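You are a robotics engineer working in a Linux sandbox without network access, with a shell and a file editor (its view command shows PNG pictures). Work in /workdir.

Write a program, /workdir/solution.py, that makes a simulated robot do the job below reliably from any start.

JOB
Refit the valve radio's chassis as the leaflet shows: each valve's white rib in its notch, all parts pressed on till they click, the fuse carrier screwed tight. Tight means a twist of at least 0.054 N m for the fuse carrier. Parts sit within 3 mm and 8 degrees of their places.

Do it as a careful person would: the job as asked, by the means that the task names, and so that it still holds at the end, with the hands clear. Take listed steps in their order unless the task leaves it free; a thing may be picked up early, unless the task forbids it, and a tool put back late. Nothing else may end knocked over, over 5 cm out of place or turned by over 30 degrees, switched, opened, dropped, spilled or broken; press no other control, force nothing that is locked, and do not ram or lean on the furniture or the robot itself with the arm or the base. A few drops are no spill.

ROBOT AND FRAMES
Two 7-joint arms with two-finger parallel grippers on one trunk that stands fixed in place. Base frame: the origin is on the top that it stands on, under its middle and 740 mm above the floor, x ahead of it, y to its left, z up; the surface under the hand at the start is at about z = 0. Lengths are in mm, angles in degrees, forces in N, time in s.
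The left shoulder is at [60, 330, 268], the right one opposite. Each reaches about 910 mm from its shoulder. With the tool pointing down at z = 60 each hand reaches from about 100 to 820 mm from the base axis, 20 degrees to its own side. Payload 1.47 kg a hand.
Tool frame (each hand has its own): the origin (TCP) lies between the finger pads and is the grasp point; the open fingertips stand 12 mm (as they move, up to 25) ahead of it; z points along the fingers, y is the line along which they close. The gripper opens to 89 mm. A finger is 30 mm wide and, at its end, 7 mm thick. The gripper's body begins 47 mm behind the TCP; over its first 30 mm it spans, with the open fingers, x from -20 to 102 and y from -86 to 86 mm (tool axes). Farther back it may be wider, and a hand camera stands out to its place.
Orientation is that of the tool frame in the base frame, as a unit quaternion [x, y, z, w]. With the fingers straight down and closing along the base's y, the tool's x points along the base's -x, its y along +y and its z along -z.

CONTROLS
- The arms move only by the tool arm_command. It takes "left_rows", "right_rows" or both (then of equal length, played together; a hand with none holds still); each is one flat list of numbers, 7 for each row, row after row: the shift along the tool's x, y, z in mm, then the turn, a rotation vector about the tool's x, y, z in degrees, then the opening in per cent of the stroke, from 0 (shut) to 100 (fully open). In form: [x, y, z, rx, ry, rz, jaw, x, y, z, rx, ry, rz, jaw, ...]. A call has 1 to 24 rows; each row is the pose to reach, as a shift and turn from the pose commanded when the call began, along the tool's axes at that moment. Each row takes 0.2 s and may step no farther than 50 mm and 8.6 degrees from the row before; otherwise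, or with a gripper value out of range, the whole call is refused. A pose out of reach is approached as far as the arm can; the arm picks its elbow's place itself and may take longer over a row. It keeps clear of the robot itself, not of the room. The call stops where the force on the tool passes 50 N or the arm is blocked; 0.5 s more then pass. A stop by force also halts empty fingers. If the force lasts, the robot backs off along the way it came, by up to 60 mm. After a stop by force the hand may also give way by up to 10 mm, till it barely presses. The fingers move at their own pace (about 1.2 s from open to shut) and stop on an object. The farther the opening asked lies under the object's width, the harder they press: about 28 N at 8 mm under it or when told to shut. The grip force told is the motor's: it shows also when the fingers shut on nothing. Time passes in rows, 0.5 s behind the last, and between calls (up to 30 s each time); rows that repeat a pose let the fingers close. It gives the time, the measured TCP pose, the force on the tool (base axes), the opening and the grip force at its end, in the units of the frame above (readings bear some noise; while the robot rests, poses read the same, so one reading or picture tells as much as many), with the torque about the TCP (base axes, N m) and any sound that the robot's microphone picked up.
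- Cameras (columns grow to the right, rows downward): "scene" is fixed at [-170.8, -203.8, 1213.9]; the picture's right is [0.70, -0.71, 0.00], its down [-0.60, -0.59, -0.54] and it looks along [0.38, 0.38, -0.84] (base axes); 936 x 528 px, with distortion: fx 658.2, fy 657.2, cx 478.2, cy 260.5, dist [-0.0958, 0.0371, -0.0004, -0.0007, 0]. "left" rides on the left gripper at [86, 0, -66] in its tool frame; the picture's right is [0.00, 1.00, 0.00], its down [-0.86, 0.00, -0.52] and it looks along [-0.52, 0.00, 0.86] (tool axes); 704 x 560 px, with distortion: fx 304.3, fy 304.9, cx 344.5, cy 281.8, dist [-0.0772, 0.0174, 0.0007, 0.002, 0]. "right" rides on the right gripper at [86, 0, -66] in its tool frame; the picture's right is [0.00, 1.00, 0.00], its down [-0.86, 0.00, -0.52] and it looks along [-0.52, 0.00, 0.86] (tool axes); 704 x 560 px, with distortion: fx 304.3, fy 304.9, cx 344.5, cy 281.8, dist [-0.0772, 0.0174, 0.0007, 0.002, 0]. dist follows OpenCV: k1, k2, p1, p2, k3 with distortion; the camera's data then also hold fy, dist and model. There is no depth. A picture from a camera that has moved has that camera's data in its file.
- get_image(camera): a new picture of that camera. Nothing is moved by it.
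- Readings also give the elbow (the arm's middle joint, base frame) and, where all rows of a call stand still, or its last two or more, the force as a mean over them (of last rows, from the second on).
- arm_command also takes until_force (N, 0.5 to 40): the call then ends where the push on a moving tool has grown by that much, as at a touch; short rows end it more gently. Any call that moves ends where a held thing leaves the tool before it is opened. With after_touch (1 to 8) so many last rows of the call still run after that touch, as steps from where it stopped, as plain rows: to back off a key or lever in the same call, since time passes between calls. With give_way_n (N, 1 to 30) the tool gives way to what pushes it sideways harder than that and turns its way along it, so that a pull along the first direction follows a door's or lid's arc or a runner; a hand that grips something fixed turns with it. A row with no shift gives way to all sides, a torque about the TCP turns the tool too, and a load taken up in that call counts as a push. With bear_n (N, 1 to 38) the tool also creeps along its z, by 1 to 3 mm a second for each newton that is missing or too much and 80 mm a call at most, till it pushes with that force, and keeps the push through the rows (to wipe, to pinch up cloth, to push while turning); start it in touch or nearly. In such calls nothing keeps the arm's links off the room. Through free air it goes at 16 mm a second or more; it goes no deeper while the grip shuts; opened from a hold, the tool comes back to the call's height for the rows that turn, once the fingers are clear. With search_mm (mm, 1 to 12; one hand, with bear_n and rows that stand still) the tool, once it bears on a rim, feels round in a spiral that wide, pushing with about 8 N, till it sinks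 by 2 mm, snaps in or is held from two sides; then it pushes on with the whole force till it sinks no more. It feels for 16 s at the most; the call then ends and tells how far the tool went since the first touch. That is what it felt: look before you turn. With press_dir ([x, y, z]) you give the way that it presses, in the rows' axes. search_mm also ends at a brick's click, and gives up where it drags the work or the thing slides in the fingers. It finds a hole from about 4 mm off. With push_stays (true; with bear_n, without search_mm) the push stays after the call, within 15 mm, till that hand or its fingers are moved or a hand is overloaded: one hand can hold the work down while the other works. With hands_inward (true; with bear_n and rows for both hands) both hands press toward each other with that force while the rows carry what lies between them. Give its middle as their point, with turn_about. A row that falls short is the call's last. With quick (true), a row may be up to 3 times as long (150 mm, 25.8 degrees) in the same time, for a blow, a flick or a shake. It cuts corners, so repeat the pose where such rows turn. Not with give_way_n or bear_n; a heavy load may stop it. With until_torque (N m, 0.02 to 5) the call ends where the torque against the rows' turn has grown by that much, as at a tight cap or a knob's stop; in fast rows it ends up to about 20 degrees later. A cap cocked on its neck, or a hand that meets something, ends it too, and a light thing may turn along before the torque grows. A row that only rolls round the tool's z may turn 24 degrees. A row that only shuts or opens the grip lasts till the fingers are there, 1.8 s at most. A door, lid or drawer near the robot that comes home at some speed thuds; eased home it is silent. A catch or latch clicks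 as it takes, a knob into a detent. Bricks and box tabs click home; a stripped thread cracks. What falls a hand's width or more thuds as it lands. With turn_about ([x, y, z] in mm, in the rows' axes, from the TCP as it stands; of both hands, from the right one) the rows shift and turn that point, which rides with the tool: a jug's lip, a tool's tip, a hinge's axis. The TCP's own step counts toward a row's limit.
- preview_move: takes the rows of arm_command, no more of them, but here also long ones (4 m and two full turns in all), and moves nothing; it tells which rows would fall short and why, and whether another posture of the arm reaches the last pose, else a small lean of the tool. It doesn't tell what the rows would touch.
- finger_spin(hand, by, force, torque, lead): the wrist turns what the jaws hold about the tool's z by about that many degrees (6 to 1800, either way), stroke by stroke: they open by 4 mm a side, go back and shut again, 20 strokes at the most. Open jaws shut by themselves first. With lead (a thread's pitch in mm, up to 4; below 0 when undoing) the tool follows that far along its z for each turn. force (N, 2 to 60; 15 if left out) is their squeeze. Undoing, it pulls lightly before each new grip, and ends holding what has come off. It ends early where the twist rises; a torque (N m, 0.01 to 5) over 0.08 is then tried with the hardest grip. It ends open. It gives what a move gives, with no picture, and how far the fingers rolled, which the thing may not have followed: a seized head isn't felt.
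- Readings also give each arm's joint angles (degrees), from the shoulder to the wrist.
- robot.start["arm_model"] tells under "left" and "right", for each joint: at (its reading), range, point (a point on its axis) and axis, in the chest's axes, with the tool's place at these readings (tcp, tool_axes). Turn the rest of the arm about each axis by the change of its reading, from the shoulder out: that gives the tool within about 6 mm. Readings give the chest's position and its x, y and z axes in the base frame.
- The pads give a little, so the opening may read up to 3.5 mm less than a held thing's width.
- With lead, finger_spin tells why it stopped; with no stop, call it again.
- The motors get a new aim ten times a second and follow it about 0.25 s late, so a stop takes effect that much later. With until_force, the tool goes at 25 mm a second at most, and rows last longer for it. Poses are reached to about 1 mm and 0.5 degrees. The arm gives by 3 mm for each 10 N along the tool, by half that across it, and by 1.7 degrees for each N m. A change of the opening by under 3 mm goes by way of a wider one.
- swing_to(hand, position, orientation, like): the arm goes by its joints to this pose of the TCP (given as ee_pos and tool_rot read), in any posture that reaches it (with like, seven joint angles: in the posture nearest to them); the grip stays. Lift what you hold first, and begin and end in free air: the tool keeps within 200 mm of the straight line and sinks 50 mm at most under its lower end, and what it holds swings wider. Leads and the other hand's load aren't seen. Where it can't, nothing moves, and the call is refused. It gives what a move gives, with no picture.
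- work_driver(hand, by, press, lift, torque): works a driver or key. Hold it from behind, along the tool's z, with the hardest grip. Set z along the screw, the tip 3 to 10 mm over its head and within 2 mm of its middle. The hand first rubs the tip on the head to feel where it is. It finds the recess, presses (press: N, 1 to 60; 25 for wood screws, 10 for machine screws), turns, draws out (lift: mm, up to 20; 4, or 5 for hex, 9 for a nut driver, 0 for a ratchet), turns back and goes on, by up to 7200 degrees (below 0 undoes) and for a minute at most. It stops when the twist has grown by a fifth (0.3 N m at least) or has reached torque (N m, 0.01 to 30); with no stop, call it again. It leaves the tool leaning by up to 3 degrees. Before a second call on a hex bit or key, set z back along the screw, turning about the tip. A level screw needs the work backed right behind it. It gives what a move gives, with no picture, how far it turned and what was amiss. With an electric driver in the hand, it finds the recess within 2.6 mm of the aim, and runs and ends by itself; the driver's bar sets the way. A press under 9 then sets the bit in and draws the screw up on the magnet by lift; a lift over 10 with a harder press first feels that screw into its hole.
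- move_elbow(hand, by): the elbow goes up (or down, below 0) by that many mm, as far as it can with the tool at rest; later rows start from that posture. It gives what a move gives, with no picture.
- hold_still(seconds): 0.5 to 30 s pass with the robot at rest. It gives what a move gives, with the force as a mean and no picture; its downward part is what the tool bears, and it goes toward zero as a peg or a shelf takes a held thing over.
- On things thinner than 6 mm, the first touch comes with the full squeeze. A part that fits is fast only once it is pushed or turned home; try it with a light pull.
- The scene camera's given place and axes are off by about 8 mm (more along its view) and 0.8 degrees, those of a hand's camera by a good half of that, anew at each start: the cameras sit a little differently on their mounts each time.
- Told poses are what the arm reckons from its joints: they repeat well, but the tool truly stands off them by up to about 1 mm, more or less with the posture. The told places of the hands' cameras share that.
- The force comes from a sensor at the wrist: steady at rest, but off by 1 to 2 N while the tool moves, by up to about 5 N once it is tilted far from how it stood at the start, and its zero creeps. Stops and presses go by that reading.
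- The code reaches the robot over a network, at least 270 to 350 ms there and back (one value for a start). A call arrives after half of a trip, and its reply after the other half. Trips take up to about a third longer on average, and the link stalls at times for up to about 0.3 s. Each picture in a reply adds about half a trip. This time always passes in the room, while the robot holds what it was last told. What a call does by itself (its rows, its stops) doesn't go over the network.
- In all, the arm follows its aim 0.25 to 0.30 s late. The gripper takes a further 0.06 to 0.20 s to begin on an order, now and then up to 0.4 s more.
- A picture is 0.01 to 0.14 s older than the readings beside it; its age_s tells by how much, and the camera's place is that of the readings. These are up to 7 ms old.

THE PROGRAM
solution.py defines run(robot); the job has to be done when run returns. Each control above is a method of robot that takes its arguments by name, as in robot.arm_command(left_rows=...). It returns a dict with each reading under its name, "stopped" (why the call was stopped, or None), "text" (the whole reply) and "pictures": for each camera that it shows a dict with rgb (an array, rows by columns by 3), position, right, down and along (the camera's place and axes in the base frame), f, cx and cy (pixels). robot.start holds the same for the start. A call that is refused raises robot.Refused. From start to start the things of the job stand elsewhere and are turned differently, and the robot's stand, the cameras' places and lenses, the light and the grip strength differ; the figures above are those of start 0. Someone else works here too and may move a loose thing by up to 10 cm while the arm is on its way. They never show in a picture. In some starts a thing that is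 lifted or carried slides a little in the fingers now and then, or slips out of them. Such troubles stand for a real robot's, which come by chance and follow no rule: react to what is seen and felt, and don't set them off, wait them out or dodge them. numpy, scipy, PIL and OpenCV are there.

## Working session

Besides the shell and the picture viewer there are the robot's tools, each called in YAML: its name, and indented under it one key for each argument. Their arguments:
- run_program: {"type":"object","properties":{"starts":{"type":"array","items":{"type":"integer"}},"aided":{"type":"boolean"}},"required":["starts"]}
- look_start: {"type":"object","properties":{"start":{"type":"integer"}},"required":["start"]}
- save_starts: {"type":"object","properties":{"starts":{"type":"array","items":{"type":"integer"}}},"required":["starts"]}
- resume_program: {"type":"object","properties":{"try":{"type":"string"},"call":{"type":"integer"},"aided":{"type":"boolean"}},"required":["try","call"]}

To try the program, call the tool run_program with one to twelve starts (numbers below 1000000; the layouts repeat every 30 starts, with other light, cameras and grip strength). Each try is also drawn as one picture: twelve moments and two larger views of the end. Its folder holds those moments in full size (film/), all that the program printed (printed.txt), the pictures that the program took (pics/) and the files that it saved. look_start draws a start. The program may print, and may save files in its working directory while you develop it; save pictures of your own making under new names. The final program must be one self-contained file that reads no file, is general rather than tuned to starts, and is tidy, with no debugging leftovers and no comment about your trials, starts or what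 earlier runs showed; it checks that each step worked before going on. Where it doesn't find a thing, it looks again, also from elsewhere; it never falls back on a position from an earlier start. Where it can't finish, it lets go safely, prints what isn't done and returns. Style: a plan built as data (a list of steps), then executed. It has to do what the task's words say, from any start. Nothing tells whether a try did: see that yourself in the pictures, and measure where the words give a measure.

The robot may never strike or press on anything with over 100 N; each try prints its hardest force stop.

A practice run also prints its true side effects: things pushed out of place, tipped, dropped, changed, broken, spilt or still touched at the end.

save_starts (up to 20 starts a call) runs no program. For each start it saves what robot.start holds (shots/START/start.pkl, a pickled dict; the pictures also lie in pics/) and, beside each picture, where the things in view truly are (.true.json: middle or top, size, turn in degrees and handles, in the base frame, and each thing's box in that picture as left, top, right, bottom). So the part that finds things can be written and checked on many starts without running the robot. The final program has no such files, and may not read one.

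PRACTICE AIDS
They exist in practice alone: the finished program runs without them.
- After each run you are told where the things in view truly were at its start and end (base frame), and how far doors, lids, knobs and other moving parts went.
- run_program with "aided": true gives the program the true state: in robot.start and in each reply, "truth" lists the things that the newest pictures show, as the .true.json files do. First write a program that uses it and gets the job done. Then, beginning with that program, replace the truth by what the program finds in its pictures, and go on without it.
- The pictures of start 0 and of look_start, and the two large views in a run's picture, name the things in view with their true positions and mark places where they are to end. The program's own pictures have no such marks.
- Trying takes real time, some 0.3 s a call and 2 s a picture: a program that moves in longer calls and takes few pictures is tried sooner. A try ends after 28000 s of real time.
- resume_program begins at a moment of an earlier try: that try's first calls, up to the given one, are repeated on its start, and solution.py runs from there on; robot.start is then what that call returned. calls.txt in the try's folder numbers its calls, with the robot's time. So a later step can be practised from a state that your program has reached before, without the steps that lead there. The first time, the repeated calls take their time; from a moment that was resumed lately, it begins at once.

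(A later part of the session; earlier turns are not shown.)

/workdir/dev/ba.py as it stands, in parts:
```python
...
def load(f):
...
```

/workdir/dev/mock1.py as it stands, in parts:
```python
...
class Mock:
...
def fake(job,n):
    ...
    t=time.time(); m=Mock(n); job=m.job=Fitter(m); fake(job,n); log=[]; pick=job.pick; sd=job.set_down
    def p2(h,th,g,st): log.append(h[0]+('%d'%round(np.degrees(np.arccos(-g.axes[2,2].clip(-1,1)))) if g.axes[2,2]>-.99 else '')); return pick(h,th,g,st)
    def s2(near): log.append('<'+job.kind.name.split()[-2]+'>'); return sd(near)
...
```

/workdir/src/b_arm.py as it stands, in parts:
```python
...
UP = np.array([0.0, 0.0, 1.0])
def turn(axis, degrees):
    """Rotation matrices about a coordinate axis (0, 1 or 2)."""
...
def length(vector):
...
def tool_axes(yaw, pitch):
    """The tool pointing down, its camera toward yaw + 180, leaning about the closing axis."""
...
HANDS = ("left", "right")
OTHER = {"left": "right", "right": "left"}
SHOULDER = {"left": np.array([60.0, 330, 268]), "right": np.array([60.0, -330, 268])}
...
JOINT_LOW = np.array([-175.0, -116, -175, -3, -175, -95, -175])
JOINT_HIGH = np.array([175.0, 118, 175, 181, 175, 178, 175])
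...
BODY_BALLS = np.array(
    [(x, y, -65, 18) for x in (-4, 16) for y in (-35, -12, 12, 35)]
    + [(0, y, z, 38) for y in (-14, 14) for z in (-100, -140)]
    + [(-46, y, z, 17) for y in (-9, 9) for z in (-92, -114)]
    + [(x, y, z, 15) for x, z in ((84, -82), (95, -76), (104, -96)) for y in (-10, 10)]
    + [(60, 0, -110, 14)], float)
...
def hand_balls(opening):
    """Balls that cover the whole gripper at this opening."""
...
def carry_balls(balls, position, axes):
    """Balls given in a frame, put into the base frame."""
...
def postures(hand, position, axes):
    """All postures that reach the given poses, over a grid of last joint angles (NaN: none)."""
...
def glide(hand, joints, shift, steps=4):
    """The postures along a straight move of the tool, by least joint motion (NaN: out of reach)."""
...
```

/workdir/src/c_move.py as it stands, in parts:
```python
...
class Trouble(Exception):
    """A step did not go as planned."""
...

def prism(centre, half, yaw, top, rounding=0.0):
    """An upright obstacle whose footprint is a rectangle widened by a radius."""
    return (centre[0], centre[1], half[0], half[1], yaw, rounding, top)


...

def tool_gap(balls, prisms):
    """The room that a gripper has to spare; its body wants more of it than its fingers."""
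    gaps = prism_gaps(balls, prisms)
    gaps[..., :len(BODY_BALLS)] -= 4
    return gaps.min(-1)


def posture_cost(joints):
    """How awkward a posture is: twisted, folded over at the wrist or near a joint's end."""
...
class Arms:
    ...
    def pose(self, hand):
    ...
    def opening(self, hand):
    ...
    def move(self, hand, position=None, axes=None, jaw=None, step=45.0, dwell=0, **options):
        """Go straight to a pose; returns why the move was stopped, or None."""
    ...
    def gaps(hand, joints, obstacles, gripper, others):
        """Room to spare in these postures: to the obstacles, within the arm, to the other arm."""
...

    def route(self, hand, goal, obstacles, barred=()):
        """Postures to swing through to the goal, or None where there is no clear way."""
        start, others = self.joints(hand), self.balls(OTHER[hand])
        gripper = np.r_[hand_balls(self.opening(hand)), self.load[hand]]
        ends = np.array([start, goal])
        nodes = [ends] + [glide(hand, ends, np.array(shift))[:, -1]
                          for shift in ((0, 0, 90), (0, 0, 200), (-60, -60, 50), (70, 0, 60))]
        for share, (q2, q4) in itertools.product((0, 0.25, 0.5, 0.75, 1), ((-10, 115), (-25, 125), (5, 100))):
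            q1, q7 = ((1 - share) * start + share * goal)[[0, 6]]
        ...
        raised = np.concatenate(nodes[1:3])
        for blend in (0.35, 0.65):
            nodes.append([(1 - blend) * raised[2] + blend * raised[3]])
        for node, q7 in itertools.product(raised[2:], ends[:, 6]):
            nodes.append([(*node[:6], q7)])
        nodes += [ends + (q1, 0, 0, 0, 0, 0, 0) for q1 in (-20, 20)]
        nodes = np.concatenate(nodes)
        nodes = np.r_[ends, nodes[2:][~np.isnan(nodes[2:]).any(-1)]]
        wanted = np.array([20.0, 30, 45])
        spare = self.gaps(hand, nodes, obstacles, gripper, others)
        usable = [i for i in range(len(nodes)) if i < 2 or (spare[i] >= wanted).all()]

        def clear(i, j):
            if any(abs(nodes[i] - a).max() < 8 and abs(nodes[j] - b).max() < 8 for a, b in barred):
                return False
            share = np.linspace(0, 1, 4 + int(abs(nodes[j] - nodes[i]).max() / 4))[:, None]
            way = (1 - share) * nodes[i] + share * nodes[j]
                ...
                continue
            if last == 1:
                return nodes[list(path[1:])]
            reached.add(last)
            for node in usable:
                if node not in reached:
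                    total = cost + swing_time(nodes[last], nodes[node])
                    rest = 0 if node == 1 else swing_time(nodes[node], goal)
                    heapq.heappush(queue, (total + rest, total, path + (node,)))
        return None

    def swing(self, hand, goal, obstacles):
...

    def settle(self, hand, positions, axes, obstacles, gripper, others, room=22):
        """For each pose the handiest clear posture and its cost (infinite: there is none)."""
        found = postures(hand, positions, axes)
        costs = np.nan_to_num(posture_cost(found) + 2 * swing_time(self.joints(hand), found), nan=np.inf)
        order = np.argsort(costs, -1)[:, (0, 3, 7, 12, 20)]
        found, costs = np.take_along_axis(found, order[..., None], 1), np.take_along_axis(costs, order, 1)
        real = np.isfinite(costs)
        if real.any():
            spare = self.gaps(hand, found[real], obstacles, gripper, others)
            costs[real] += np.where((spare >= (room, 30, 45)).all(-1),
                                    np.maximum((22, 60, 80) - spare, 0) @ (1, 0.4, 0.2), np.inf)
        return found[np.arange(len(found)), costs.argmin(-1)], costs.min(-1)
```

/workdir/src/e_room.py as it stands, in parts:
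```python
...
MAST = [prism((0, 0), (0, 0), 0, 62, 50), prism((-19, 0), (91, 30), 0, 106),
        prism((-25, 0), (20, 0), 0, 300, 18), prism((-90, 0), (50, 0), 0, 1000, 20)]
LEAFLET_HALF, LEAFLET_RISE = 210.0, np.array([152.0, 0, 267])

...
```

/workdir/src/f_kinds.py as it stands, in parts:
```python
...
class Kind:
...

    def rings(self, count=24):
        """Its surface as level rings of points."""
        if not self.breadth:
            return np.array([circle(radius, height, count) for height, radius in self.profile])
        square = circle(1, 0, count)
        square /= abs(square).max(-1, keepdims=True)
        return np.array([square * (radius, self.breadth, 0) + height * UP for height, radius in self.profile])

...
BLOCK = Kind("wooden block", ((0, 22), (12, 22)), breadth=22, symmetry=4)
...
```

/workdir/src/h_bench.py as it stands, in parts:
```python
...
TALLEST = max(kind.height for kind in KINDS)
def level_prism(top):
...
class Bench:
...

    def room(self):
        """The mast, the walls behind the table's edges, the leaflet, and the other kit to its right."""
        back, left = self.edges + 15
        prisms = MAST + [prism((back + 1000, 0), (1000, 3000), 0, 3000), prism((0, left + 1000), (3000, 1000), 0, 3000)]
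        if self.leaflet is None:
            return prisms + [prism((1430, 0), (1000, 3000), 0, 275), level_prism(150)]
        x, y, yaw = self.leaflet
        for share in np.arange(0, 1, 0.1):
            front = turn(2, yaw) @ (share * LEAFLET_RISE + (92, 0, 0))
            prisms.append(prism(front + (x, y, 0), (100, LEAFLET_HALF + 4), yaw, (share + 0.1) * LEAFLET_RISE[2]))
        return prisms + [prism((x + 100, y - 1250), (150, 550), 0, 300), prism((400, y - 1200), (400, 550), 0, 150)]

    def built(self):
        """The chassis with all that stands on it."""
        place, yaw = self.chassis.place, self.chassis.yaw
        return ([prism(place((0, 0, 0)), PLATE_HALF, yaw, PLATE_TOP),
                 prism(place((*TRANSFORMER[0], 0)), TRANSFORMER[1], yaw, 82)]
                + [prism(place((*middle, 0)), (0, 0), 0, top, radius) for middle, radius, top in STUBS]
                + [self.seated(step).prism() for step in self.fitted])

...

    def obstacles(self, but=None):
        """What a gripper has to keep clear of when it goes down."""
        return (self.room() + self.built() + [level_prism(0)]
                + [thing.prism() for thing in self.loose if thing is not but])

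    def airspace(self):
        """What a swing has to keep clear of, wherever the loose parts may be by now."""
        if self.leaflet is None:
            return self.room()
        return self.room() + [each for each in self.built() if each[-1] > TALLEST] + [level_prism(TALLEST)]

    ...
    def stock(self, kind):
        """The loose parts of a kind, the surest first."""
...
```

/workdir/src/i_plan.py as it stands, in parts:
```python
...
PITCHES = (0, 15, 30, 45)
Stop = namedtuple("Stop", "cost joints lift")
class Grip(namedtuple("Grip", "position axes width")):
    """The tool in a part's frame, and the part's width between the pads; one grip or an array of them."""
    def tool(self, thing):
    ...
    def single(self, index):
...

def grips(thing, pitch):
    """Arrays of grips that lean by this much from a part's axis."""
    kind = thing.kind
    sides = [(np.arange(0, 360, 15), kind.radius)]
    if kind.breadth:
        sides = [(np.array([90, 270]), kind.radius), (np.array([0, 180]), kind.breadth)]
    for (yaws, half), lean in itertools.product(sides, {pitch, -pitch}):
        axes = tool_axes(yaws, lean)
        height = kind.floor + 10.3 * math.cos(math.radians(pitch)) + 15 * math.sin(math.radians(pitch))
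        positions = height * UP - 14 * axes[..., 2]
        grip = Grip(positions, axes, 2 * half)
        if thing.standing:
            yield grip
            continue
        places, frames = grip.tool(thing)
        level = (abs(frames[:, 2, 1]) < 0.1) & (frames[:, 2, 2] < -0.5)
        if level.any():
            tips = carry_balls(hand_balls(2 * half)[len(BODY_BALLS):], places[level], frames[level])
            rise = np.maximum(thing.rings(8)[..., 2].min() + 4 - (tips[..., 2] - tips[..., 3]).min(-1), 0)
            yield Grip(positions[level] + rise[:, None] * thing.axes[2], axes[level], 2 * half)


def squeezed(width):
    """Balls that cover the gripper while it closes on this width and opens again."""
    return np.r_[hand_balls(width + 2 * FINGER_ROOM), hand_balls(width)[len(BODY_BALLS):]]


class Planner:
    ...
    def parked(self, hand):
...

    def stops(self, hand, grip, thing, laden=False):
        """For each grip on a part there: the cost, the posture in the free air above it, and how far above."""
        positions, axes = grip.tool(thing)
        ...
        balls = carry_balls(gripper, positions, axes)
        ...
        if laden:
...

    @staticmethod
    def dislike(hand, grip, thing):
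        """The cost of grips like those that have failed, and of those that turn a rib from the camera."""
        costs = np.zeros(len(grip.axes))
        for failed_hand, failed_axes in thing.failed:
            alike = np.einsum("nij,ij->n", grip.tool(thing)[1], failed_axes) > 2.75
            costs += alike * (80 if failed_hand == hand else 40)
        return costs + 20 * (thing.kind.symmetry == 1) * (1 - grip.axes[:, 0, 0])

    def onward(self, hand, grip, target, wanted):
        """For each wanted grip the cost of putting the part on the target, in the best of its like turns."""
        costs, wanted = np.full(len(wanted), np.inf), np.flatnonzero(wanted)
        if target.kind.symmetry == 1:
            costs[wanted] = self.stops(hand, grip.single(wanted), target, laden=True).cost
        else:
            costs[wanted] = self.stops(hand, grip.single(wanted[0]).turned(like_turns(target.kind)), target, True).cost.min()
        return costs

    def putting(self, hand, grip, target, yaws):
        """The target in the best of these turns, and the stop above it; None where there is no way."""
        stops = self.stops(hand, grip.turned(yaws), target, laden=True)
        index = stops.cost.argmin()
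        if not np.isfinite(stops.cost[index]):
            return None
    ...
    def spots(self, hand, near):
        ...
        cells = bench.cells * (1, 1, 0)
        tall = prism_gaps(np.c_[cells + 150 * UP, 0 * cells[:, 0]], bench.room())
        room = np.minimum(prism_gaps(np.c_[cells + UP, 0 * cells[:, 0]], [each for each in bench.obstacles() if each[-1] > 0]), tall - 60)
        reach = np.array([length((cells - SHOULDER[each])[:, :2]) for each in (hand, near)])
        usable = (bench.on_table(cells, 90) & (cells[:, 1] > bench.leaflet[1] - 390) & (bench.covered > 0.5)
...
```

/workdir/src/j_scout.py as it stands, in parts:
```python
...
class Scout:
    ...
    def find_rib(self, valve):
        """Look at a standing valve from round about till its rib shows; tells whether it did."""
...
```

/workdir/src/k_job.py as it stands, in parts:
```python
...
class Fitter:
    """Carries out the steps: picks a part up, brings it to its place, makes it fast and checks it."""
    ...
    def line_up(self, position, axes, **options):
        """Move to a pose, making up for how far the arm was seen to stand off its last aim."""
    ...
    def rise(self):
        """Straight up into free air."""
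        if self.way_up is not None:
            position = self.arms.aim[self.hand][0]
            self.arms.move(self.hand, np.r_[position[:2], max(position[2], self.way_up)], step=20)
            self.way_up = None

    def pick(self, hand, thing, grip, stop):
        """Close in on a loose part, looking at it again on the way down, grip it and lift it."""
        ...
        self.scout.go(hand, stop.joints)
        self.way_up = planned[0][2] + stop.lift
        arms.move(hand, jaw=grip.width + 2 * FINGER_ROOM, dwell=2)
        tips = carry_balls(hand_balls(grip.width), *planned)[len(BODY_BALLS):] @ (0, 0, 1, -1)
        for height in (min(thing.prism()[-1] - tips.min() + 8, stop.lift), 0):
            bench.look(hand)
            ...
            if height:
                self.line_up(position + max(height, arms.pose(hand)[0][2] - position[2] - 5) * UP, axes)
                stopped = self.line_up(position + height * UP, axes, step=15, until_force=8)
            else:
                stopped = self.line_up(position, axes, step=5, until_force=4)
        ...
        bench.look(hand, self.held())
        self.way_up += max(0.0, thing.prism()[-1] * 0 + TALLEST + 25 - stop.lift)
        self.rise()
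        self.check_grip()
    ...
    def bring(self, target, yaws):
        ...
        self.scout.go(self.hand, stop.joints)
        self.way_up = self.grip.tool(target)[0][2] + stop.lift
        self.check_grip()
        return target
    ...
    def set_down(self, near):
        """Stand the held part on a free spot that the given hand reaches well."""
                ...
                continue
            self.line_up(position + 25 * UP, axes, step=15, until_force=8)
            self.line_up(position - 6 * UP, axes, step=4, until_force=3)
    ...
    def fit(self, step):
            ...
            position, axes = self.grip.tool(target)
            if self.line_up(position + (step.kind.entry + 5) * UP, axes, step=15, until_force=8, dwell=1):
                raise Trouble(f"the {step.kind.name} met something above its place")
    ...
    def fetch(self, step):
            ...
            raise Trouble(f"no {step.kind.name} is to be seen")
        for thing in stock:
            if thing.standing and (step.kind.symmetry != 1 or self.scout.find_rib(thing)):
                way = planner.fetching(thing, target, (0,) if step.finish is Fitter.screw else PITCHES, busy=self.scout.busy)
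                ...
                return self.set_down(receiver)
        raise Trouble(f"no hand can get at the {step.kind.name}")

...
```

View /workdir/pics/t.png

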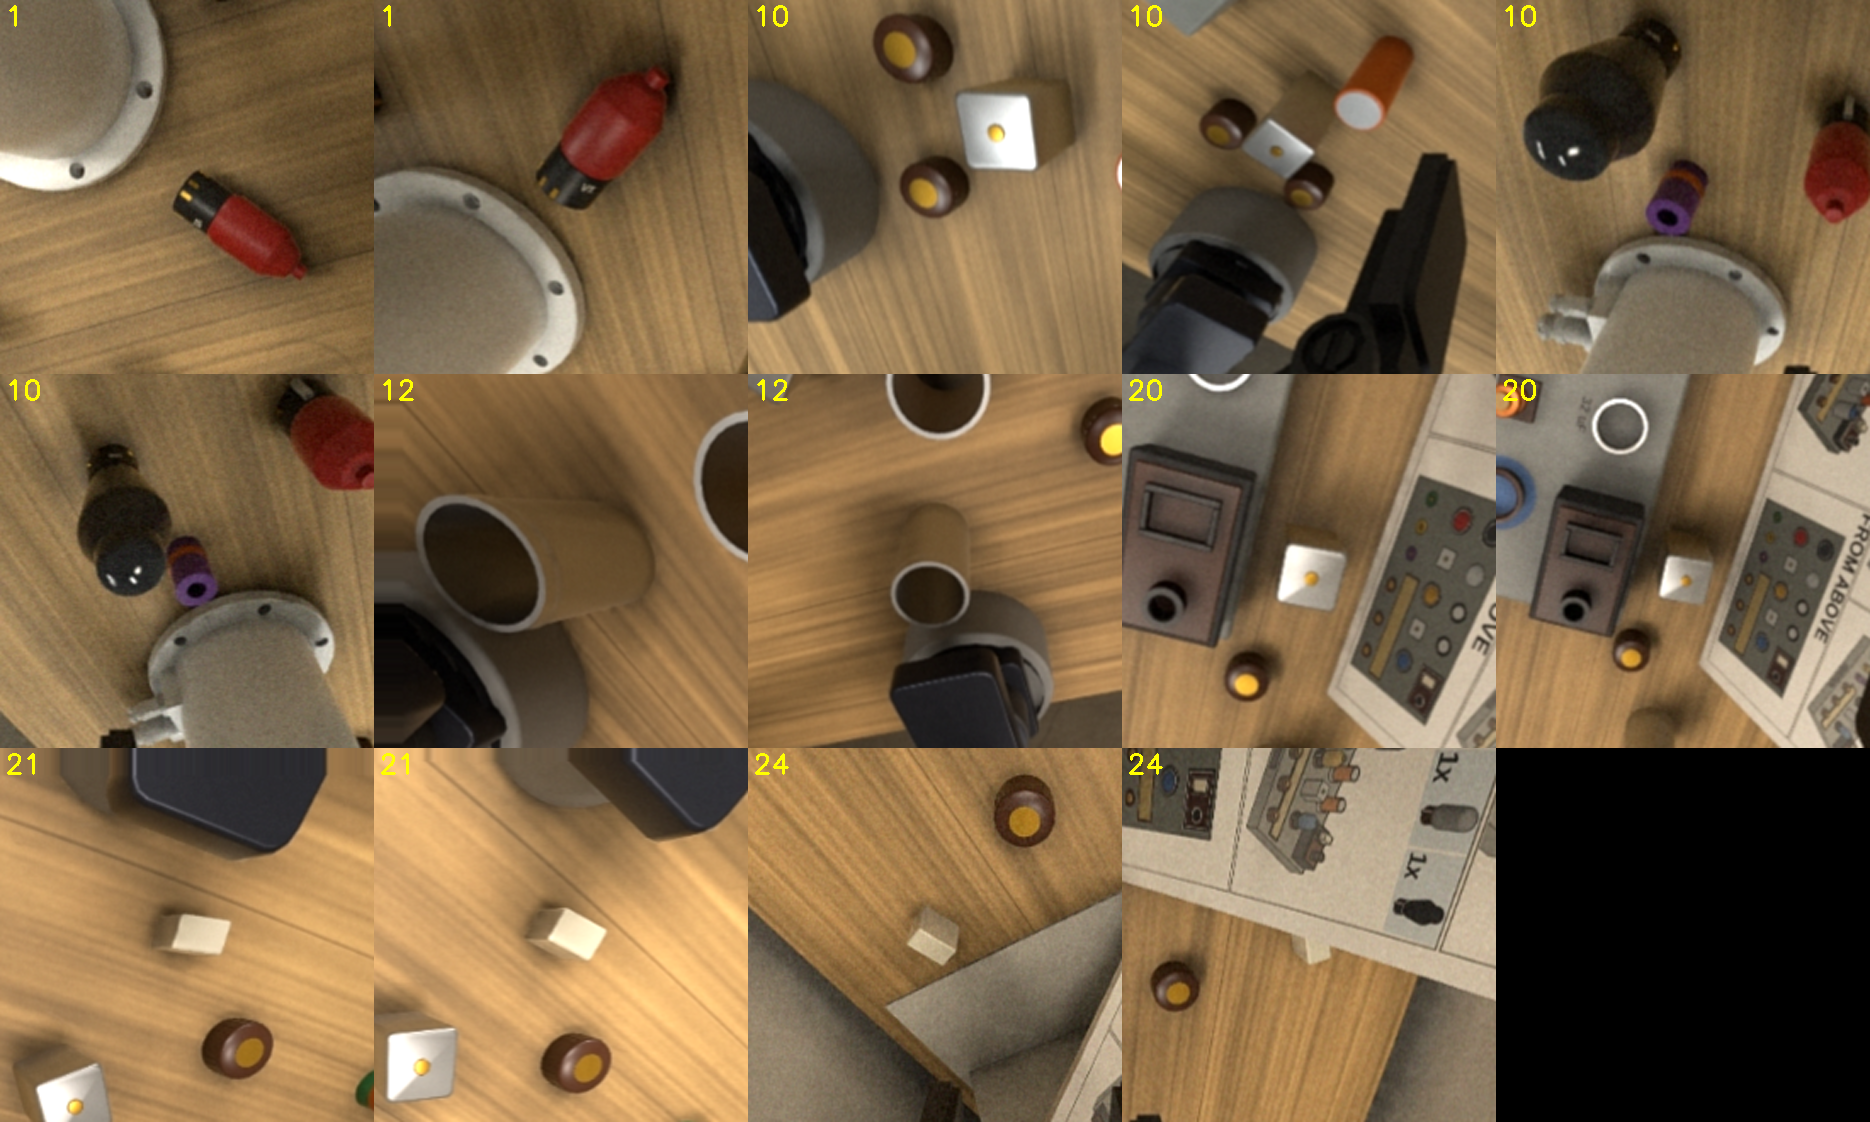

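```bash
cd /workdir; python3 - <<'EOF'
s=open('src/c_move.py').read()
old=s[s.index('def prism(centre'):s.index('def tool_gap')]
new='''Prism = namedtuple("Prism", "x y half_x half_y yaw top rounding bottom lean")


def prism(centre, half, yaw, top, rounding=0.0, bottom=-1000.0, lean=0.0):
    """An obstacle whose footprint is a rectangle widened by a radius; it may lean along its own x."""
    return Prism(centre[0], centre[1], half[0], half[1], yaw, top, rounding, bottom, lean)


def prism_gaps(balls, prisms):
    """The distance of each ball from the nearest of the prisms."""
    x, y, half_x, half_y, yaw, top, rounding, bottom, lean = np.asarray(prisms, np.float32).T
    balls = balls.astype(np.float32)
    cos, sin = np.cos(np.radians(yaw)), np.sin(np.radians(yaw))
    dx, dy, z = balls[..., 0:1] - x, balls[..., 1:2] - y, balls[..., 2:3]
    a, b = (abs(dx * cos + dy * sin - lean * z) - half_x) / np.hypot(1, lean), abs(dy * cos - dx * sin) - half_y
    side, above = beyond(a, b) - rounding, np.maximum(z - top, bottom - z)
    return beyond(side, above).min(-1) - balls[..., 3]


def beyond(a, b):
    """The distance from a corner, given those from its two faces."""
    return np.sqrt(np.maximum(a, 0) ** 2 + np.maximum(b, 0) ** 2) + np.minimum(np.maximum(a, b), 0)


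'''
s=s.replace(old,new)
old=s[s.index('    def route(self'):s.index('        wanted = np.array([20.0')]
new='''    @staticmethod
    def waypoints(hand, ends, scatter):
        """The two ends of a swing, and postures that it may go by."""
        shifted = [glide(hand, ends, np.array(shift))[:, -1]
                   for shift in ((0, 0, 90), (0, 0, 200), (-60, -60, 50), (70, 0, 60))]
        nodes = shifted + [ends + (q1, 0, 0, 0, 0, 0, 0) for q1 in (-20, 20)]
        for share, (q2, q4) in itertools.product((0, 0.25, 0.5, 0.75, 1), ((-10, 115), (-25, 125), (5, 100))):
            q1, q7 = ((1 - share, share) @ ends)[[0, 6]]
            nodes.append([(q1, q2, 0, q4, 0, 180 - q4 - q2, q7)])
        nodes.append(((0.65, 0.35), (0.35, 0.65)) @ shifted[1])
        nodes.append([(*node[:6], q7) for node in shifted[1] for q7 in ends[:, 6]])
        nodes = np.concatenate([ends] + nodes)
        if scatter:
            random = np.random.default_rng(scatter)
            nodes = np.r_[nodes, ends[np.arange(150) % 2] + random.normal(0, scatter, (150, 7))]
        sound = ((nodes > JOINT_LOW + 2) & (nodes < JOINT_HIGH - 2)).all(-1)
        return np.r_[ends, nodes[2:][sound[2:]]]

    def route(self, hand, goal, obstacles, barred=(), scatter=0):
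        """Postures to swing through to the goal, or None where there is no clear way."""
        others, gripper = self.balls(OTHER[hand]), np.r_[hand_balls(self.opening(hand)), self.load[hand]]
        nodes = self.waypoints(hand, np.array([self.joints(hand), goal]), scatter)
'''
s=s.replace(old,new)
s=s.replace('''                    heapq.heappush(queue, (total + rest, total, path + (node,)))
        return None
''','''                    heapq.heappush(queue, (total + rest, total, path + (node,)))
        return self.route(hand, goal, obstacles, barred, scatter + 12) if scatter < 24 else None
''')
s=s.replace('def settle(self, hand, positions, axes, obstacles, gripper, others, room=22):','def settle(self, hand, positions, axes, obstacles, gripper, others, room=22, ranks=(0, 3, 7, 12, 20)):')
s=s.replace('[:, (0, 3, 7, 12, 20)]','[:, ranks]')
open('src/c_move.py','w').write(s)

s=open('src/e_room.py').read()
old=s[s.index('MAST = '):s.index('LEAFLET_HALF,')]
new='''MAST = [prism((0, 0), (0, 0), 0, 62, 50), prism((-19, 0), (91, 30), 0, 106, bottom=84),
        prism((-5, 0), (30, 25), 0, 90), prism((19, 0), (3, 0), 0, 1000, 19, 100, -0.23)]
ARM_FEET = [each for x, y, _ in SHOULDER.values()
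            for each in (prism((x, y), (0, 0), 0, 14, 64), prism((x - 70, y), (30, 25), 0, 70))]
'''
s=s.replace(old,new); open('src/e_room.py','w').write(s)

s=open('src/h_bench.py').read()
old=s[s.index('    def room(self'):s.index('    def built(self')]
new='''    def room(self):
        """The robot's stand, the walls behind the table's edges, the leaflet, and the other kit to its right."""
        back, left = self.edges + 15
        prisms = MAST + ARM_FEET + [prism((back + 1000, 0), (1000, 3000), 0, 3000),
                                    prism((0, left + 1000), (3000, 1000), 0, 3000)]
        if self.leaflet is None:
            return prisms + [prism((1430, 0), (1000, 3000), 0, 275), level_prism(150)]
        (x, y, yaw), (run, _, top) = self.leaflet, LEAFLET_RISE
        return prisms + [prism(turn(2, yaw) @ (102, 0, 0) + (x, y, 0), (110, LEAFLET_HALF + 3), yaw, top, lean=run / top),
                         prism((x + 100, y - 1250), (150, 550), 0, 300), prism((400, y - 1200), (400, 550), 0, 150)]

'''
s=s.replace(old,new).replace('each[-1] > TALLEST','each.top > TALLEST')
s=s.replace('''        return (self.room() + self.built() + [level_prism(0)]
                + [thing.prism() for thing in self.loose if thing is not but])
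''','''        return self.room() + self.built() + [thing.prism() for thing in self.loose if thing is not but]
''')
s=s.replace('''        return self.room() + [each for each in self.built() if each.top > TALLEST] + [level_prism(TALLEST)]
''','''        return self.room() + self.skyline()

    def skyline(self):
        return [each for each in self.built() if each.top > TALLEST] + [level_prism(TALLEST)]
''')
s=s.replace('''    def obstacles(self, but=None):
        """What a gripper has to keep clear of when it goes down."""''','''    def obstacles(self, but=None):
        """What a gripper has to keep clear of when it goes down, beside the table itself."""''')
open('src/h_bench.py','w').write(s)

s=open('src/c_move.py').read()
s=s.replace('''    gaps = prism_gaps(balls, prisms)
    gaps[..., :len(BODY_BALLS)] -= 4''','''    gaps = np.minimum(prism_gaps(balls, prisms), balls[..., 2] - balls[..., 3])
    gaps[..., :len(BODY_BALLS)] -= 4''')
s=s.replace('"""The room that a gripper has to spare; its body wants more of it than its fingers."""','"""The room that a gripper has to spare among prisms on the table; its body wants more than its fingers."""')
open('src/c_move.py','w').write(s)

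s=open('src/f_kinds.py').read()
s=s.replace('''    def rings(self, count=24):
        """Its surface''','''    def waist(self):
        """Heights, a millimetre apart, at which it is at its widest."""
        heights = np.arange(self.height)
        return heights[np.interp(heights, *zip(*self.profile)) > self.radius - 0.8]

    def rings(self, count=24):
        """Its surface''')
open('src/f_kinds.py','w').write(s)

s=open('src/i_plan.py').read()
old=s[s.index('def grips(thing'):s.index('def squeezed')]
new='''def grips(thing, pitch, tight=False):
    """Arrays of grips that lean by this much from a part's axis; for a tight spot also high and off-centre ones."""
    kind = thing.kind
    sides = [(np.arange(0, 360, 15), kind.radius)]
    if kind.breadth:
        sides = [((90, 270), kind.radius), ((0, 180), kind.breadth)]
    floors = {kind.floor, max(kind.floor, kind.waist()[-1] - 12)} if tight else {kind.floor}
    for (yaws, half), lean in itertools.product(sides, {pitch, -pitch}):
        yaw, floor, shift = np.array(list(itertools.product(yaws, floors, (0, -8, 8) if tight else (0,))), float).T
        axes = tool_axes(yaw, lean)
        height = floor + 10.3 * math.cos(math.radians(pitch)) + 15 * math.sin(math.radians(pitch))
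        grip = Grip(np.outer(height, UP) + shift[:, None] * turn(2, yaw)[..., 0] - 14 * axes[..., 2], axes, 2 * half)
        positions, frames = grip.tool(thing)
        if not thing.standing:
            tips = carry_balls(hand_balls(grip.width)[len(BODY_BALLS):], positions, frames) @ (0, 0, 1, -1)
            rise = np.maximum(thing.rings(8)[..., 2].min() + 4 - tips.min(-1), 0)
            grip = grip._replace(position=grip.position + np.outer(rise, thing.axes[2]))
        x, _, z = np.moveaxis((np.outer(kind.waist(), UP) - grip.position[:, None]) @ axes, -1, 0)
        upright = carry_balls(BODY_BALLS, grip.position, axes) @ (0, 0, 1, -1)
        sound = (((abs(x) < 14.5) & (z > -12) & (z < 24)).sum(-1) > 6) & (upright.min(-1) > 7)
        sound &= (abs(frames[:, 2, 1]) < 0.1) & (frames[:, 2, 2] < -0.4)
        if sound.any():
            yield grip.single(sound)


'''
s=s.replace(old,new)
old=s[s.index('    def stops(self'):s.index('    @staticmethod\n    def dislike')]
new='''    def clearance(self, grip, thing, ways):
        """The gripper's least room on its way out from a part in these directions; none if the part would catch."""
        obstacles, steps = self.bench.obstacles(but=thing), np.array([0, 12, 25, 45, 70, 100])
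        obstacles = [each for each in obstacles if prism_gaps(np.r_[thing.middle, 0], [each]) < 300]
        shifts = np.pad(steps[:, None] * ways[..., None, :], ((0, 0), (0, 0), (0, 1)))[:, :, None]
        balls = carry_balls(squeezed(grip.width), *grip.tool(thing))
        room = tool_gap(balls, obstacles)
        free = room > 0
        room[free] = tool_gap(balls[free, None] + shifts[free], obstacles).min(-1)
        part = prism_gaps(thing.balls() + shifts, obstacles).min(-1)
        return np.where(part.min(-1) >= np.minimum(part[:, 0] - 0.5, 1), room, -1)

    def stops(self, hand, grip, thing, tight=False):
        """For each grip on a part there: the cost, the posture in the free air above it, and the way up to that."""
        (positions, axes), gripper, others = grip.tool(thing), squeezed(grip.width), self.parked(OTHER[hand])
        costs, joints, lifts = np.full(len(axes), np.inf), np.zeros((len(axes), 7)), np.zeros((len(axes), 3))
        ways = [UP + slant * np.cross(axes[:, :, 1], UP) for slant in ((0, 0.6, -0.6) if tight else (0,))]
        rooms = np.array([self.clearance(grip, thing, way).clip(None, 8) for way in ways])
        room, ways = rooms.max(0), np.array(ways)[rooms.argmax(0), np.arange(len(axes))]
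        free = np.argsort(-room, kind="stable")[:min((room > 1.5).sum(), 48)]
        if len(free):
            balls = carry_balls(gripper, positions[free], axes[free])
            balls = np.concatenate([balls, np.tile(thing.balls(), (len(free), 1, 1))], 1)
            rises = np.arange(12, 200, 12.0)[:, None, None] * ways[free]
            high = tool_gap(balls + np.pad(rises, ((0, 0), (0, 0), (0, 1)))[:, :, None], self.bench.skyline()) > 20
            lifts[free] = rises[np.where(high.any(0), high.argmax(0), -1), np.arange(len(free))]
            joints[free], costs[free] = self.arms.settle(
                hand, positions[free] + lifts[free], axes[free], self.bench.airspace(), gripper, others,
                room=2, ranks=range(0, 60, 4) if tight else (0, 3, 7, 12, 20))
            free = free[np.isfinite(costs[free])]
        if len(free):
            way = glide(hand, joints[free], -lifts[free], 3)
            spare = self.arms.gaps(hand, np.nan_to_num(way), self.bench.obstacles(but=thing), gripper, others).min(1)
            good = np.isfinite(way).all((1, 2)) & (spare >= (1, 20, 35)).all(-1)
            strain = abs(way[:, -1] - joints[free]).max(-1) / 4 + np.maximum(posture_cost(way[:, -1]) - 30, 0)
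            costs[free] += np.where(good, strain + 4 * (8 - room[free]), np.inf)
        return Stop(costs, joints, lifts)

    def fetching(self, thing, target, pitches, busy, tight=False):
        """The hand, grip and stop to pick a part with, so that it can go on to a target (None: anywhere)."""
        best = (np.inf, None)
        for pitch, hand in itertools.product(pitches, sorted(HANDS, key=lambda hand: hand != busy)):
            extra = 1.5 * abs(pitch - pitches[0]) + 20 * (hand != busy)
            reach = max(length(each.middle - SHOULDER[hand]) for each in (thing, target or thing))
            for grip in grips(thing, pitch, tight) if extra + 20 < best[0] and reach < 900 else ():
                stops = self.stops(hand, grip, thing, tight)
                costs = stops.cost + extra + self.dislike(hand, grip, thing)
                if target and costs.min() < best[0]:
                    costs = costs + self.onward(hand, grip, target, np.isfinite(costs))
                index = costs.argmin()
                if costs[index] < best[0]:
                    best = costs[index], (hand, grip.single(index), Stop(*(each[index] for each in stops)))
        return best[1]

    def shifting(self, thing, busy):
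        """Any way to pick a part up, in order to stand it elsewhere."""
        pitches = (*PITCHES, 60) if thing.standing else (45, 60, 30)
        return self.fetching(thing, None, pitches, busy) or self.fetching(thing, None, pitches, busy, tight=True)

    def hindrances(self, thing, busy):
        """The loose parts without which a part could be picked up."""
        loose = self.bench.loose
        near = sorted((other for other in loose if other is not thing and other.kind is not BLOCK
                       and length(other.middle - thing.middle) < 200), key=lambda other: length(other.middle - thing.middle))
        for group in [[other] for other in near[:4]] + [near[:count] for count in range(2, len(near) + 1)]:
            self.bench.loose = [other for other in loose if other not in group]
            freed = self.shifting(thing, busy)
            self.bench.loose = loose
            if freed:
                return group[::-1]
        return []

'''
s=s.replace(old,new)
s=s.replace("target, laden=True).cost","target).cost").replace("target, True).cost.min()","target).cost.min()").replace("target, laden=True)","target)")
old=s[s.index("        tall = prism_gaps("):s.index("        reach = np.array([length((cells")]
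new='''        room = np.minimum(prism_gaps(np.c_[cells + UP, 0 * bench.covered], bench.obstacles()),
                          prism_gaps(np.c_[cells + 100 * UP, 0 * bench.covered], bench.room()) - 60)
'''
s=s.replace(old,new)
open('src/i_plan.py','w').write(s)

s=open('src/k_job.py').read()
s=s.replace('''        """Straight up into free air."""
        if self.way_up is not None:
            position = self.arms.aim[self.hand][0]
            self.arms.move(self.hand, np.r_[position[:2], max(position[2], self.way_up)], step=20)
            self.way_up = None
''','''        """Back into free air, the way the hand came down."""
        if self.way_up is not None:
            (level, lift), position = self.way_up, self.arms.aim[self.hand][0]
            self.way_up = None
            if position[2] < level - 2:
                self.arms.move(self.hand, position + lift * (level - position[2]) / lift[2], step=20)
''')
s=s.replace("self.way_up = planned[0][2] + stop.lift\n","self.way_up = planned[0][2] + stop.lift[2], stop.lift\n")
s=s.replace("self.way_up = self.grip.tool(target)[0][2] + stop.lift\n","self.way_up = self.grip.tool(target)[0][2] + stop.lift[2], stop.lift\n")
s=s.replace("for height in (min(thing.prism()[-1] - tips.min() + 8, stop.lift), 0):","way = stop.lift / stop.lift[2]\n        for height in (min(thing.prism().top - tips.min() + 8, stop.lift[2]), 0):")
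s=s.replace('''                self.line_up(position + max(height, arms.pose(hand)[0][2] - position[2] - 5) * UP, axes)
                stopped = self.line_up(position + height * UP, axes, step=15, until_force=8)
''','''                stopped = self.line_up(position + height * way, axes, step=15, dwell=1)
''')
s=s.replace("        self.way_up += max(0.0, thing.prism()[-1] * 0 + TALLEST + 25 - stop.lift)\n","")
s=s.replace("axes, step=15, until_force=8, dwell=1):","axes, step=15, dwell=1):").replace("self.line_up(position + 25 * UP, axes, step=15, until_force=8)","self.line_up(position + 20 * UP, axes, step=15)")
old=s[s.index("        for thing in stock:\n"):s.index('        raise Trouble(f"no hand can get at')]
new='''        pitches = (0,) if step.finish is Fitter.screw else PITCHES
        for thing in stock:
            if thing.standing and (step.kind.symmetry != 1 or self.scout.find_rib(thing)):
                if way := planner.fetching(thing, target, pitches, self.scout.busy):
                    return self.pick(thing, *way)
        if stock[0] not in self.bench.loose:
            return None
        for group in (lambda: stock, lambda: planner.hindrances(stock[0], self.scout.busy)):
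            for thing in group():
                if way := planner.shifting(thing, self.scout.busy):
                    self.pick(thing, *way)
                    return self.set_down(min(HANDS, key=lambda hand: length(target.foot - SHOULDER[hand])))
'''
s=s.replace(old,new).replace("def pick(self, hand, thing, grip, stop):","def pick(self, thing, hand, grip, stop):")
open('src/k_job.py','w').write(s)
s=open('dev/mock1.py').read()
s=s.replace("def p2(h,th,g,st)","def p2(th,h,g,st)").replace("return pick(h,th,g,st)","return pick(th,h,g,st)")
open('dev/mock1.py','w').write(s)
EOF
cd dev; OMP_NUM_THREADS=1 python3 mock1.py 0 1 10 12 20 21 24 2>&1 | uniq -c | cut -c1-260 | tail -n 30
```

```text
      1 0 20 cpu 9 sim 578 swings 47 l15 l30 l l45 l l l l l l l l l l l l l l l l
      1 1 20 cpu 10 sim 611 swings 51 l l l l l30 l l l15 l l l l l30 l l60 <red> l l15 l l r30 r
      1 10 20 cpu 12 sim 667 swings 56 l15 l15 l15 <brown> l l15 <black> l30 l l15 l15 <fuse> l l l15 l15 l l l l l15 l l l l l
      1 12 20 cpu 7 sim 616 swings 51 l15 l15 l l30 l l l l l l l l l l l l l15 l l l <screening> l
      1 20 20 cpu 6 sim 594 swings 52 r15 r r l l15 l l r30 r r r r15 l l l l l r r r
      1 21 20 cpu 15 sim 645 swings 58 r15 r r l30 l30 l30 l l15 <voltage> l l l l r30 l l30 l45 <red> l15 l l l15 l l
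      8 white voltage link: no hand can get at the white voltage link
      1 24 19 cpu 22 sim 558 swings 47 l l r l15 l l l l15 r15 r r l15 l l l l l l l
```

```bash
cd /workdir/dev; cat > t12.py <<'EOF'
from mock1 import *
m=Mock(24); job=m.job=Fitter(m); fake(job,24); b=job.bench; t=b.stock(LINK)[0]; b.loose=[t]; P=job.planner; hand='right'
for p in (0,15,30,45,60):
  for grip in grips(t,p,True):
    pos,axes=grip.tool(t); g=squeezed(grip.width); ob=b.obstacles(t); oth=P.parked('left'); room=P.clearance(grip,t,np.tile(UP,(len(pos),1))); r0=tool_gap(carry_balls(g,pos,axes),ob)
    for i in np.flatnonzero(r0>0):
        o=[]
        for dz in (0,120):
            Q=postures(hand,pos[i]+dz*UP,axes[i]); Q=Q[np.isfinite(Q).all(-1)]
            if len(Q): sp=job.arms.gaps(hand,Q,ob,g,oth); k=(sp-(1,20,35)).min(1).argmax(); o+=[len(Q),(sp>=(2,30,45)).all(1).sum(),sp[k].round(),posture_cost(Q[k]).round()]
        print(p,grip.width,axes[i][:,2].round(2),round(r0[i],1),round(room[i],1),*o)
EOF
OMP_NUM_THREADS=1 python3 t12.py | head -40
```

```text
30 14 [-0.18  0.47 -0.87] 5.8 5.8 53 0 [  2. 104. 328.] 50.0 64 0 [  2.  83. 344.] 55.0
45 14 [-0.25  0.66 -0.71] 6.0 6.0 54 0 [-19.  96. 349.] 49.0 60 0 [-19.  83. 350.] 50.0
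45 14 [-0.25  0.66 -0.71] 1.7 1.7 54 0 [-19.  90. 349.] 49.0 60 0 [-19.  81. 350.] 50.0
60 14 [-0.31  0.81 -0.5 ] 4.1 4.1 52 0 [-36.  98. 369.] 39.0 62 0 [-36.  75. 361.] 49.0
```

```bash
cd /workdir; python3 - <<'EOF'
s=open('src/i_plan.py').read()
s=s.replace('''        pitches = (*PITCHES, 60) if thing.standing else (45, 60, 30)
        return self.fetching(thing, None, pitches, busy) or self.fetching(thing, None, pitches, busy, tight=True)
''','''        plain, tight = (PITCHES, (0, 8, 15, 23, 30, 38, 45, 60)) if thing.standing else ((45,), (45, 53, 38, 60, 30))
        return self.fetching(thing, None, plain, busy) or self.fetching(thing, None, tight, busy, tight=True)
''')
open('src/i_plan.py','w').write(s)
EOF
cd dev; OMP_NUM_THREADS=1 python3 mock1.py $(seq 0 29) 2>&1 | uniq -c | cut -c6-200 | tail -n 50
```

```text
 1 0 20 cpu 9 sim 578 swings 47 l15 l30 l l45 l l l l l l l l l l l l l l l l
 1 1 20 cpu 12 sim 609 swings 50 l l l l l30 l l l15 l l l l l30 l l53 <red> l l15 l l r30 r
 1 2 20 cpu 7 sim 603 swings 49 r15 r r l15 l l15 l30 <fuse> l l15 l l l l l l15 l l l l l15 l
 1 3 20 cpu 9 sim 614 swings 52 r l15 r l15 l l15 l30 <fuse> l l l l l l l15 l30 l l l l l15 r
 1    glide fails [240. 231. 107.] [  0.  -0. -27.]
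 1 4 20 cpu 8 sim 586 swings 48 l l l l l15 l15 l l l l l15 l15 l30 l30 l l15 l l l l
 1 5 20 cpu 10 sim 606 swings 50 l r15 l15 l15 l15 l15 l15 <fuse> l l l l l l l l l30 l15 l l15 l l
 1 6 20 cpu 9 sim 597 swings 51 r r r15 l15 l15 l l l15 l l r30 r15 r r l l l30 l l l
 1 7 20 cpu 10 sim 633 swings 59 r15 r15 r l l l15 l30 <fuse> r r r r r l l30 l l l l15 l15 l l15
 1 8 20 cpu 10 sim 594 swings 49 l l l15 l30 l l l l l r r r r l l l l l l15 l
 1 9 20 cpu 9 sim 584 swings 51 l l l l l l l l l15 r r r l l l l15 l r15 r15 r
 1 10 20 cpu 17 sim 667 swings 56 l15 l15 l15 <brown> l l15 <black> l30 l l15 l15 <fuse> l l l15 l15 l l l l l15 l l l l l
 1 11 20 cpu 10 sim 582 swings 51 r r r15 l l l15 l l l l15 l r l l l15 l l r r r
 1 12 20 cpu 9 sim 616 swings 51 l15 l15 l l30 l l l l l l l l l l l l l15 l l l <screening> l
 1 13 20 cpu 9 sim 617 swings 53 l l30 l l15 l15 l15 l15 <fuse> l l15 l r15 l15 r30 l l l l l l r15 r
 1 14 20 cpu 7 sim 578 swings 48 l15 l l30 l l l l l l l15 l15 l l l l l l l l15 l
 1 15 20 cpu 9 sim 604 swings 57 l l15 r15 l15 l l l l r r r15 r30 l15 l l l l l r r
 1 16 20 cpu 16 sim 627 swings 55 l l15 r30 r l15 l30 <green> l15 l r r r r r15 r l l l l l l r
 1 17 20 cpu 9 sim 591 swings 49 l l l15 l l l l l l l l r30 l l l15 l30 l l15 l l
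 1 18 20 cpu 10 sim 595 swings 52 l15 l30 l15 l15 l15 l15 l l l l l l15 l l15 l l l l l15 r
 1 19 20 cpu 7 sim 591 swings 56 l l l30 l l l l l15 l15 l l15 l l15 l l l l15 l l l
 1 20 20 cpu 8 sim 594 swings 52 r15 r r l l15 l l r30 r r r r15 l l l l l r r r
 1 21 20 cpu 22 sim 645 swings 58 r15 r r l30 l30 l30 l l <voltage> l l l l r30 l l30 l45 <red> l15 l l l15 l l
 1 22 20 cpu 10 sim 580 swings 49 r r r l l l l r15 r r r r30 r r l30 l l r30 r15 r15
 1 23 20 cpu 9 sim 618 swings 52 l l15 l l l l30 l15 <fuse> l l l l l15 l l l15 l l l30 l l l
 1 24 20 cpu 9 sim 609 swings 52 l l r l15 l l l r23 <voltage> r r r15 r r l15 l l l l l l l
 1 25 20 cpu 7 sim 580 swings 49 l l l30 l l15 l30 l l l l l l l l l l l l l l
 1 26 20 cpu 8 sim 594 swings 53 l15 l l l l15 l30 l l l l l l l15 l l l l l l l
 1 27 20 cpu 8 sim 589 swings 58 l l l15 l15 l l l r15 r15 r r r l l l15 l l15 r r r
 1 28 20 cpu 16 sim 618 swings 57 r r r30 l30 l l l15 <fuse> l l15 r30 r30 r15 r r30 r r l l30 l15 r30 r15
 1 29 20 cpu 12 sim 598 swings 54 l l15 r r l30 l l l l15 r15 r r l l l l l l r r
```

```bash
cd /workdir; df -h . | tail -n 1; du -sh runs; ls runs | tr '\n' ' ' | cut -c1-400; ls runs/008_start0 runs/008_start0/pics | head -30 | tr '\n' ' '; du -sh runs/008_start0/*; head -n 5 runs/008_start0/calls.txt | cut -c1-200; tail -n 1 /tmp/train2.log; free -m | head -2; cat runs/007_start38/log.txt | grep -A12 "put fuse" | cut -c1-420
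```

```text
/dev/vda        252G  3.4G   78G   5% /
1.4G	runs
002_start1 004_start8 005_start8 006_start1 006_start15 006_start8 006_start9 007_start2 007_start3 007_start38 007_start68 007_start7 007_start8 008_start0 008_start1 008_start10 008_start11 008_start2 008_start3 008_start4 008_start5 008_start6 008_start7 008_start8 008_start9 009_start12 009_start13 009_start14 009_start15 009_start16 009_start17 009_start18 009_start19 009_start20 009_start21 
runs/008_start0: calls.txt film film.png pics printed.txt solution.py views.pkl  runs/008_start0/pics: 000_left.json 000_left.png 000_right.json 000_right.png 000_scene.json 000_scene.png 004_left.json 004_left.png 009_left.json 009_left.png 012_left.json 012_left.png 016_left.json 016_left.png 020_left.json 020_left.png 024_left.json 024_left.png 027_left.json 027_left.png 4.0K	runs/008_start0/calls.txt
3.1M	runs/008_start0/film
1.5M	runs/008_start0/film.png
15M	runs/008_start0/pics
4.0K	runs/008_start0/printed.txt
24K	runs/008_start0/solution.py
14M	runs/008_start0/views.pkl
1 1.9 s swing_to
2 3.5 s swing_to
3 5.0 s arm_command
4 5.4 s get_image
5 9.2 s swing_to
27000 3600 loss 0.1563 h 0.109 miss 0.154 fp 0.109
               total        used        free      shared  buff/cache   available
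Mem:            3984         523        3188          13         495        3460
== put fuse (0, 0)
24 swing {} l 55.2 [416.0, -46.1, 189.8] F [-0.7, 0.6, 0.5] M [-0.09, -0.08, 0.0] o 18.7 28.3  
   dt 2.5 from [-12.  -8.   2. 132.   0.  56.  34.] want [ 50.  11.  -4. 110.   1.  59. -44.] got [ 50.  11.  -3. 110.   1.  59. -44.]
25 arm_c {} l 56.9 [415.9, -46.0, 144.0] F [0.1, 0.2, 0.2] M [-0.03, 0.02, 0.01] o 18.7 28.0  
26 arm_c {'until_force': 4} l 59.1 [416.1, -45.9, 131.8] F [0.1, 0.9, 0.4] M [-0.09, 0.02, 0.01] o 18.7 27.8 stopped in row 5 (left hand): the force on the tool changed by as much as was asked; the commanded pose now lies on the row's line, as far along as the tool got stopped in row 5 (left hand): the force on the tool changed by as much as was asked; the commanded pose now lies on the row's line, as far along as th
   touch 131.8 expect 134 seat 124
27 arm_c {'bear_n': 12, 'search_mm': 3} l 69.2 [416.0, -45.4, 124.9] F [-0.2, 0.8, 1.0] M [-0.06, 0.05, 0.02] o 18.7 27.7 stopped in row 3 (left hand): it sank and bears again, or is held from two sides; the commanded pose is now the measured one the left tool went since the first touch: [0.1, 0.6, -0.3] | stopped in row 3 (left hand): it sank and bears again, or is held from two sides; the commanded pose is now the 
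28 arm_c {'bear_n': 8} l 71.2 [416.0, -45.4, 124.8] F [-3.1, 3.9, 8.4] M [-0.01, 0.13, -0.01] o 18.7 28.0  
29 arm_c {'bear_n': 14} l 73.2 [416.1, -45.4, 124.8] F [-5.0, 5.6, 13.6] M [0.07, 0.21, 0.0] o 18.7 27.9  
30 arm_c {'bear_n': 20} l 75.3 [416.1, -45.4, 124.8] F [-7.3, 8.2, 19.0] M [0.1, 0.25, 0.0] o 18.7 28.1  
31 arm_c {'bear_n': 28} l 77.3 [416.2, -45.7, 122.8] F [-10.4, 11.3, 26.5] M [0.1, 0.28, 0.03] o 18.7 28.1  
32 finge {'by': 360, 'force': 15, 'torque': 0.07, 'lead': 1.0} l 101.0 [416.6, -46.3, 116.9] F [0.2, 0.5, 0.2] M [-0.09, 0.04, 0.01] o 28.3 0.0 the twist at the wrist rose to the torque asked for fingers rolled: 151.0 | strokes: 4 | stopped: the twist at the wrist rose to the torque asked for
33 finge {'by': 360, 'force': 15, 'torque': 0.07, 'lead': 1.0} l 112.7 [416.5, -46.4, 116.8] F [-0.2, 0.2, 0.5] M [-0.04, -0.03, 0.01] o 28.3 0.0 the twist at the wrist rose to the torque asked for fingers rolled: 0.0 | strokes: 2 | stopped: the twist at the wrist rose to the torque asked for
```

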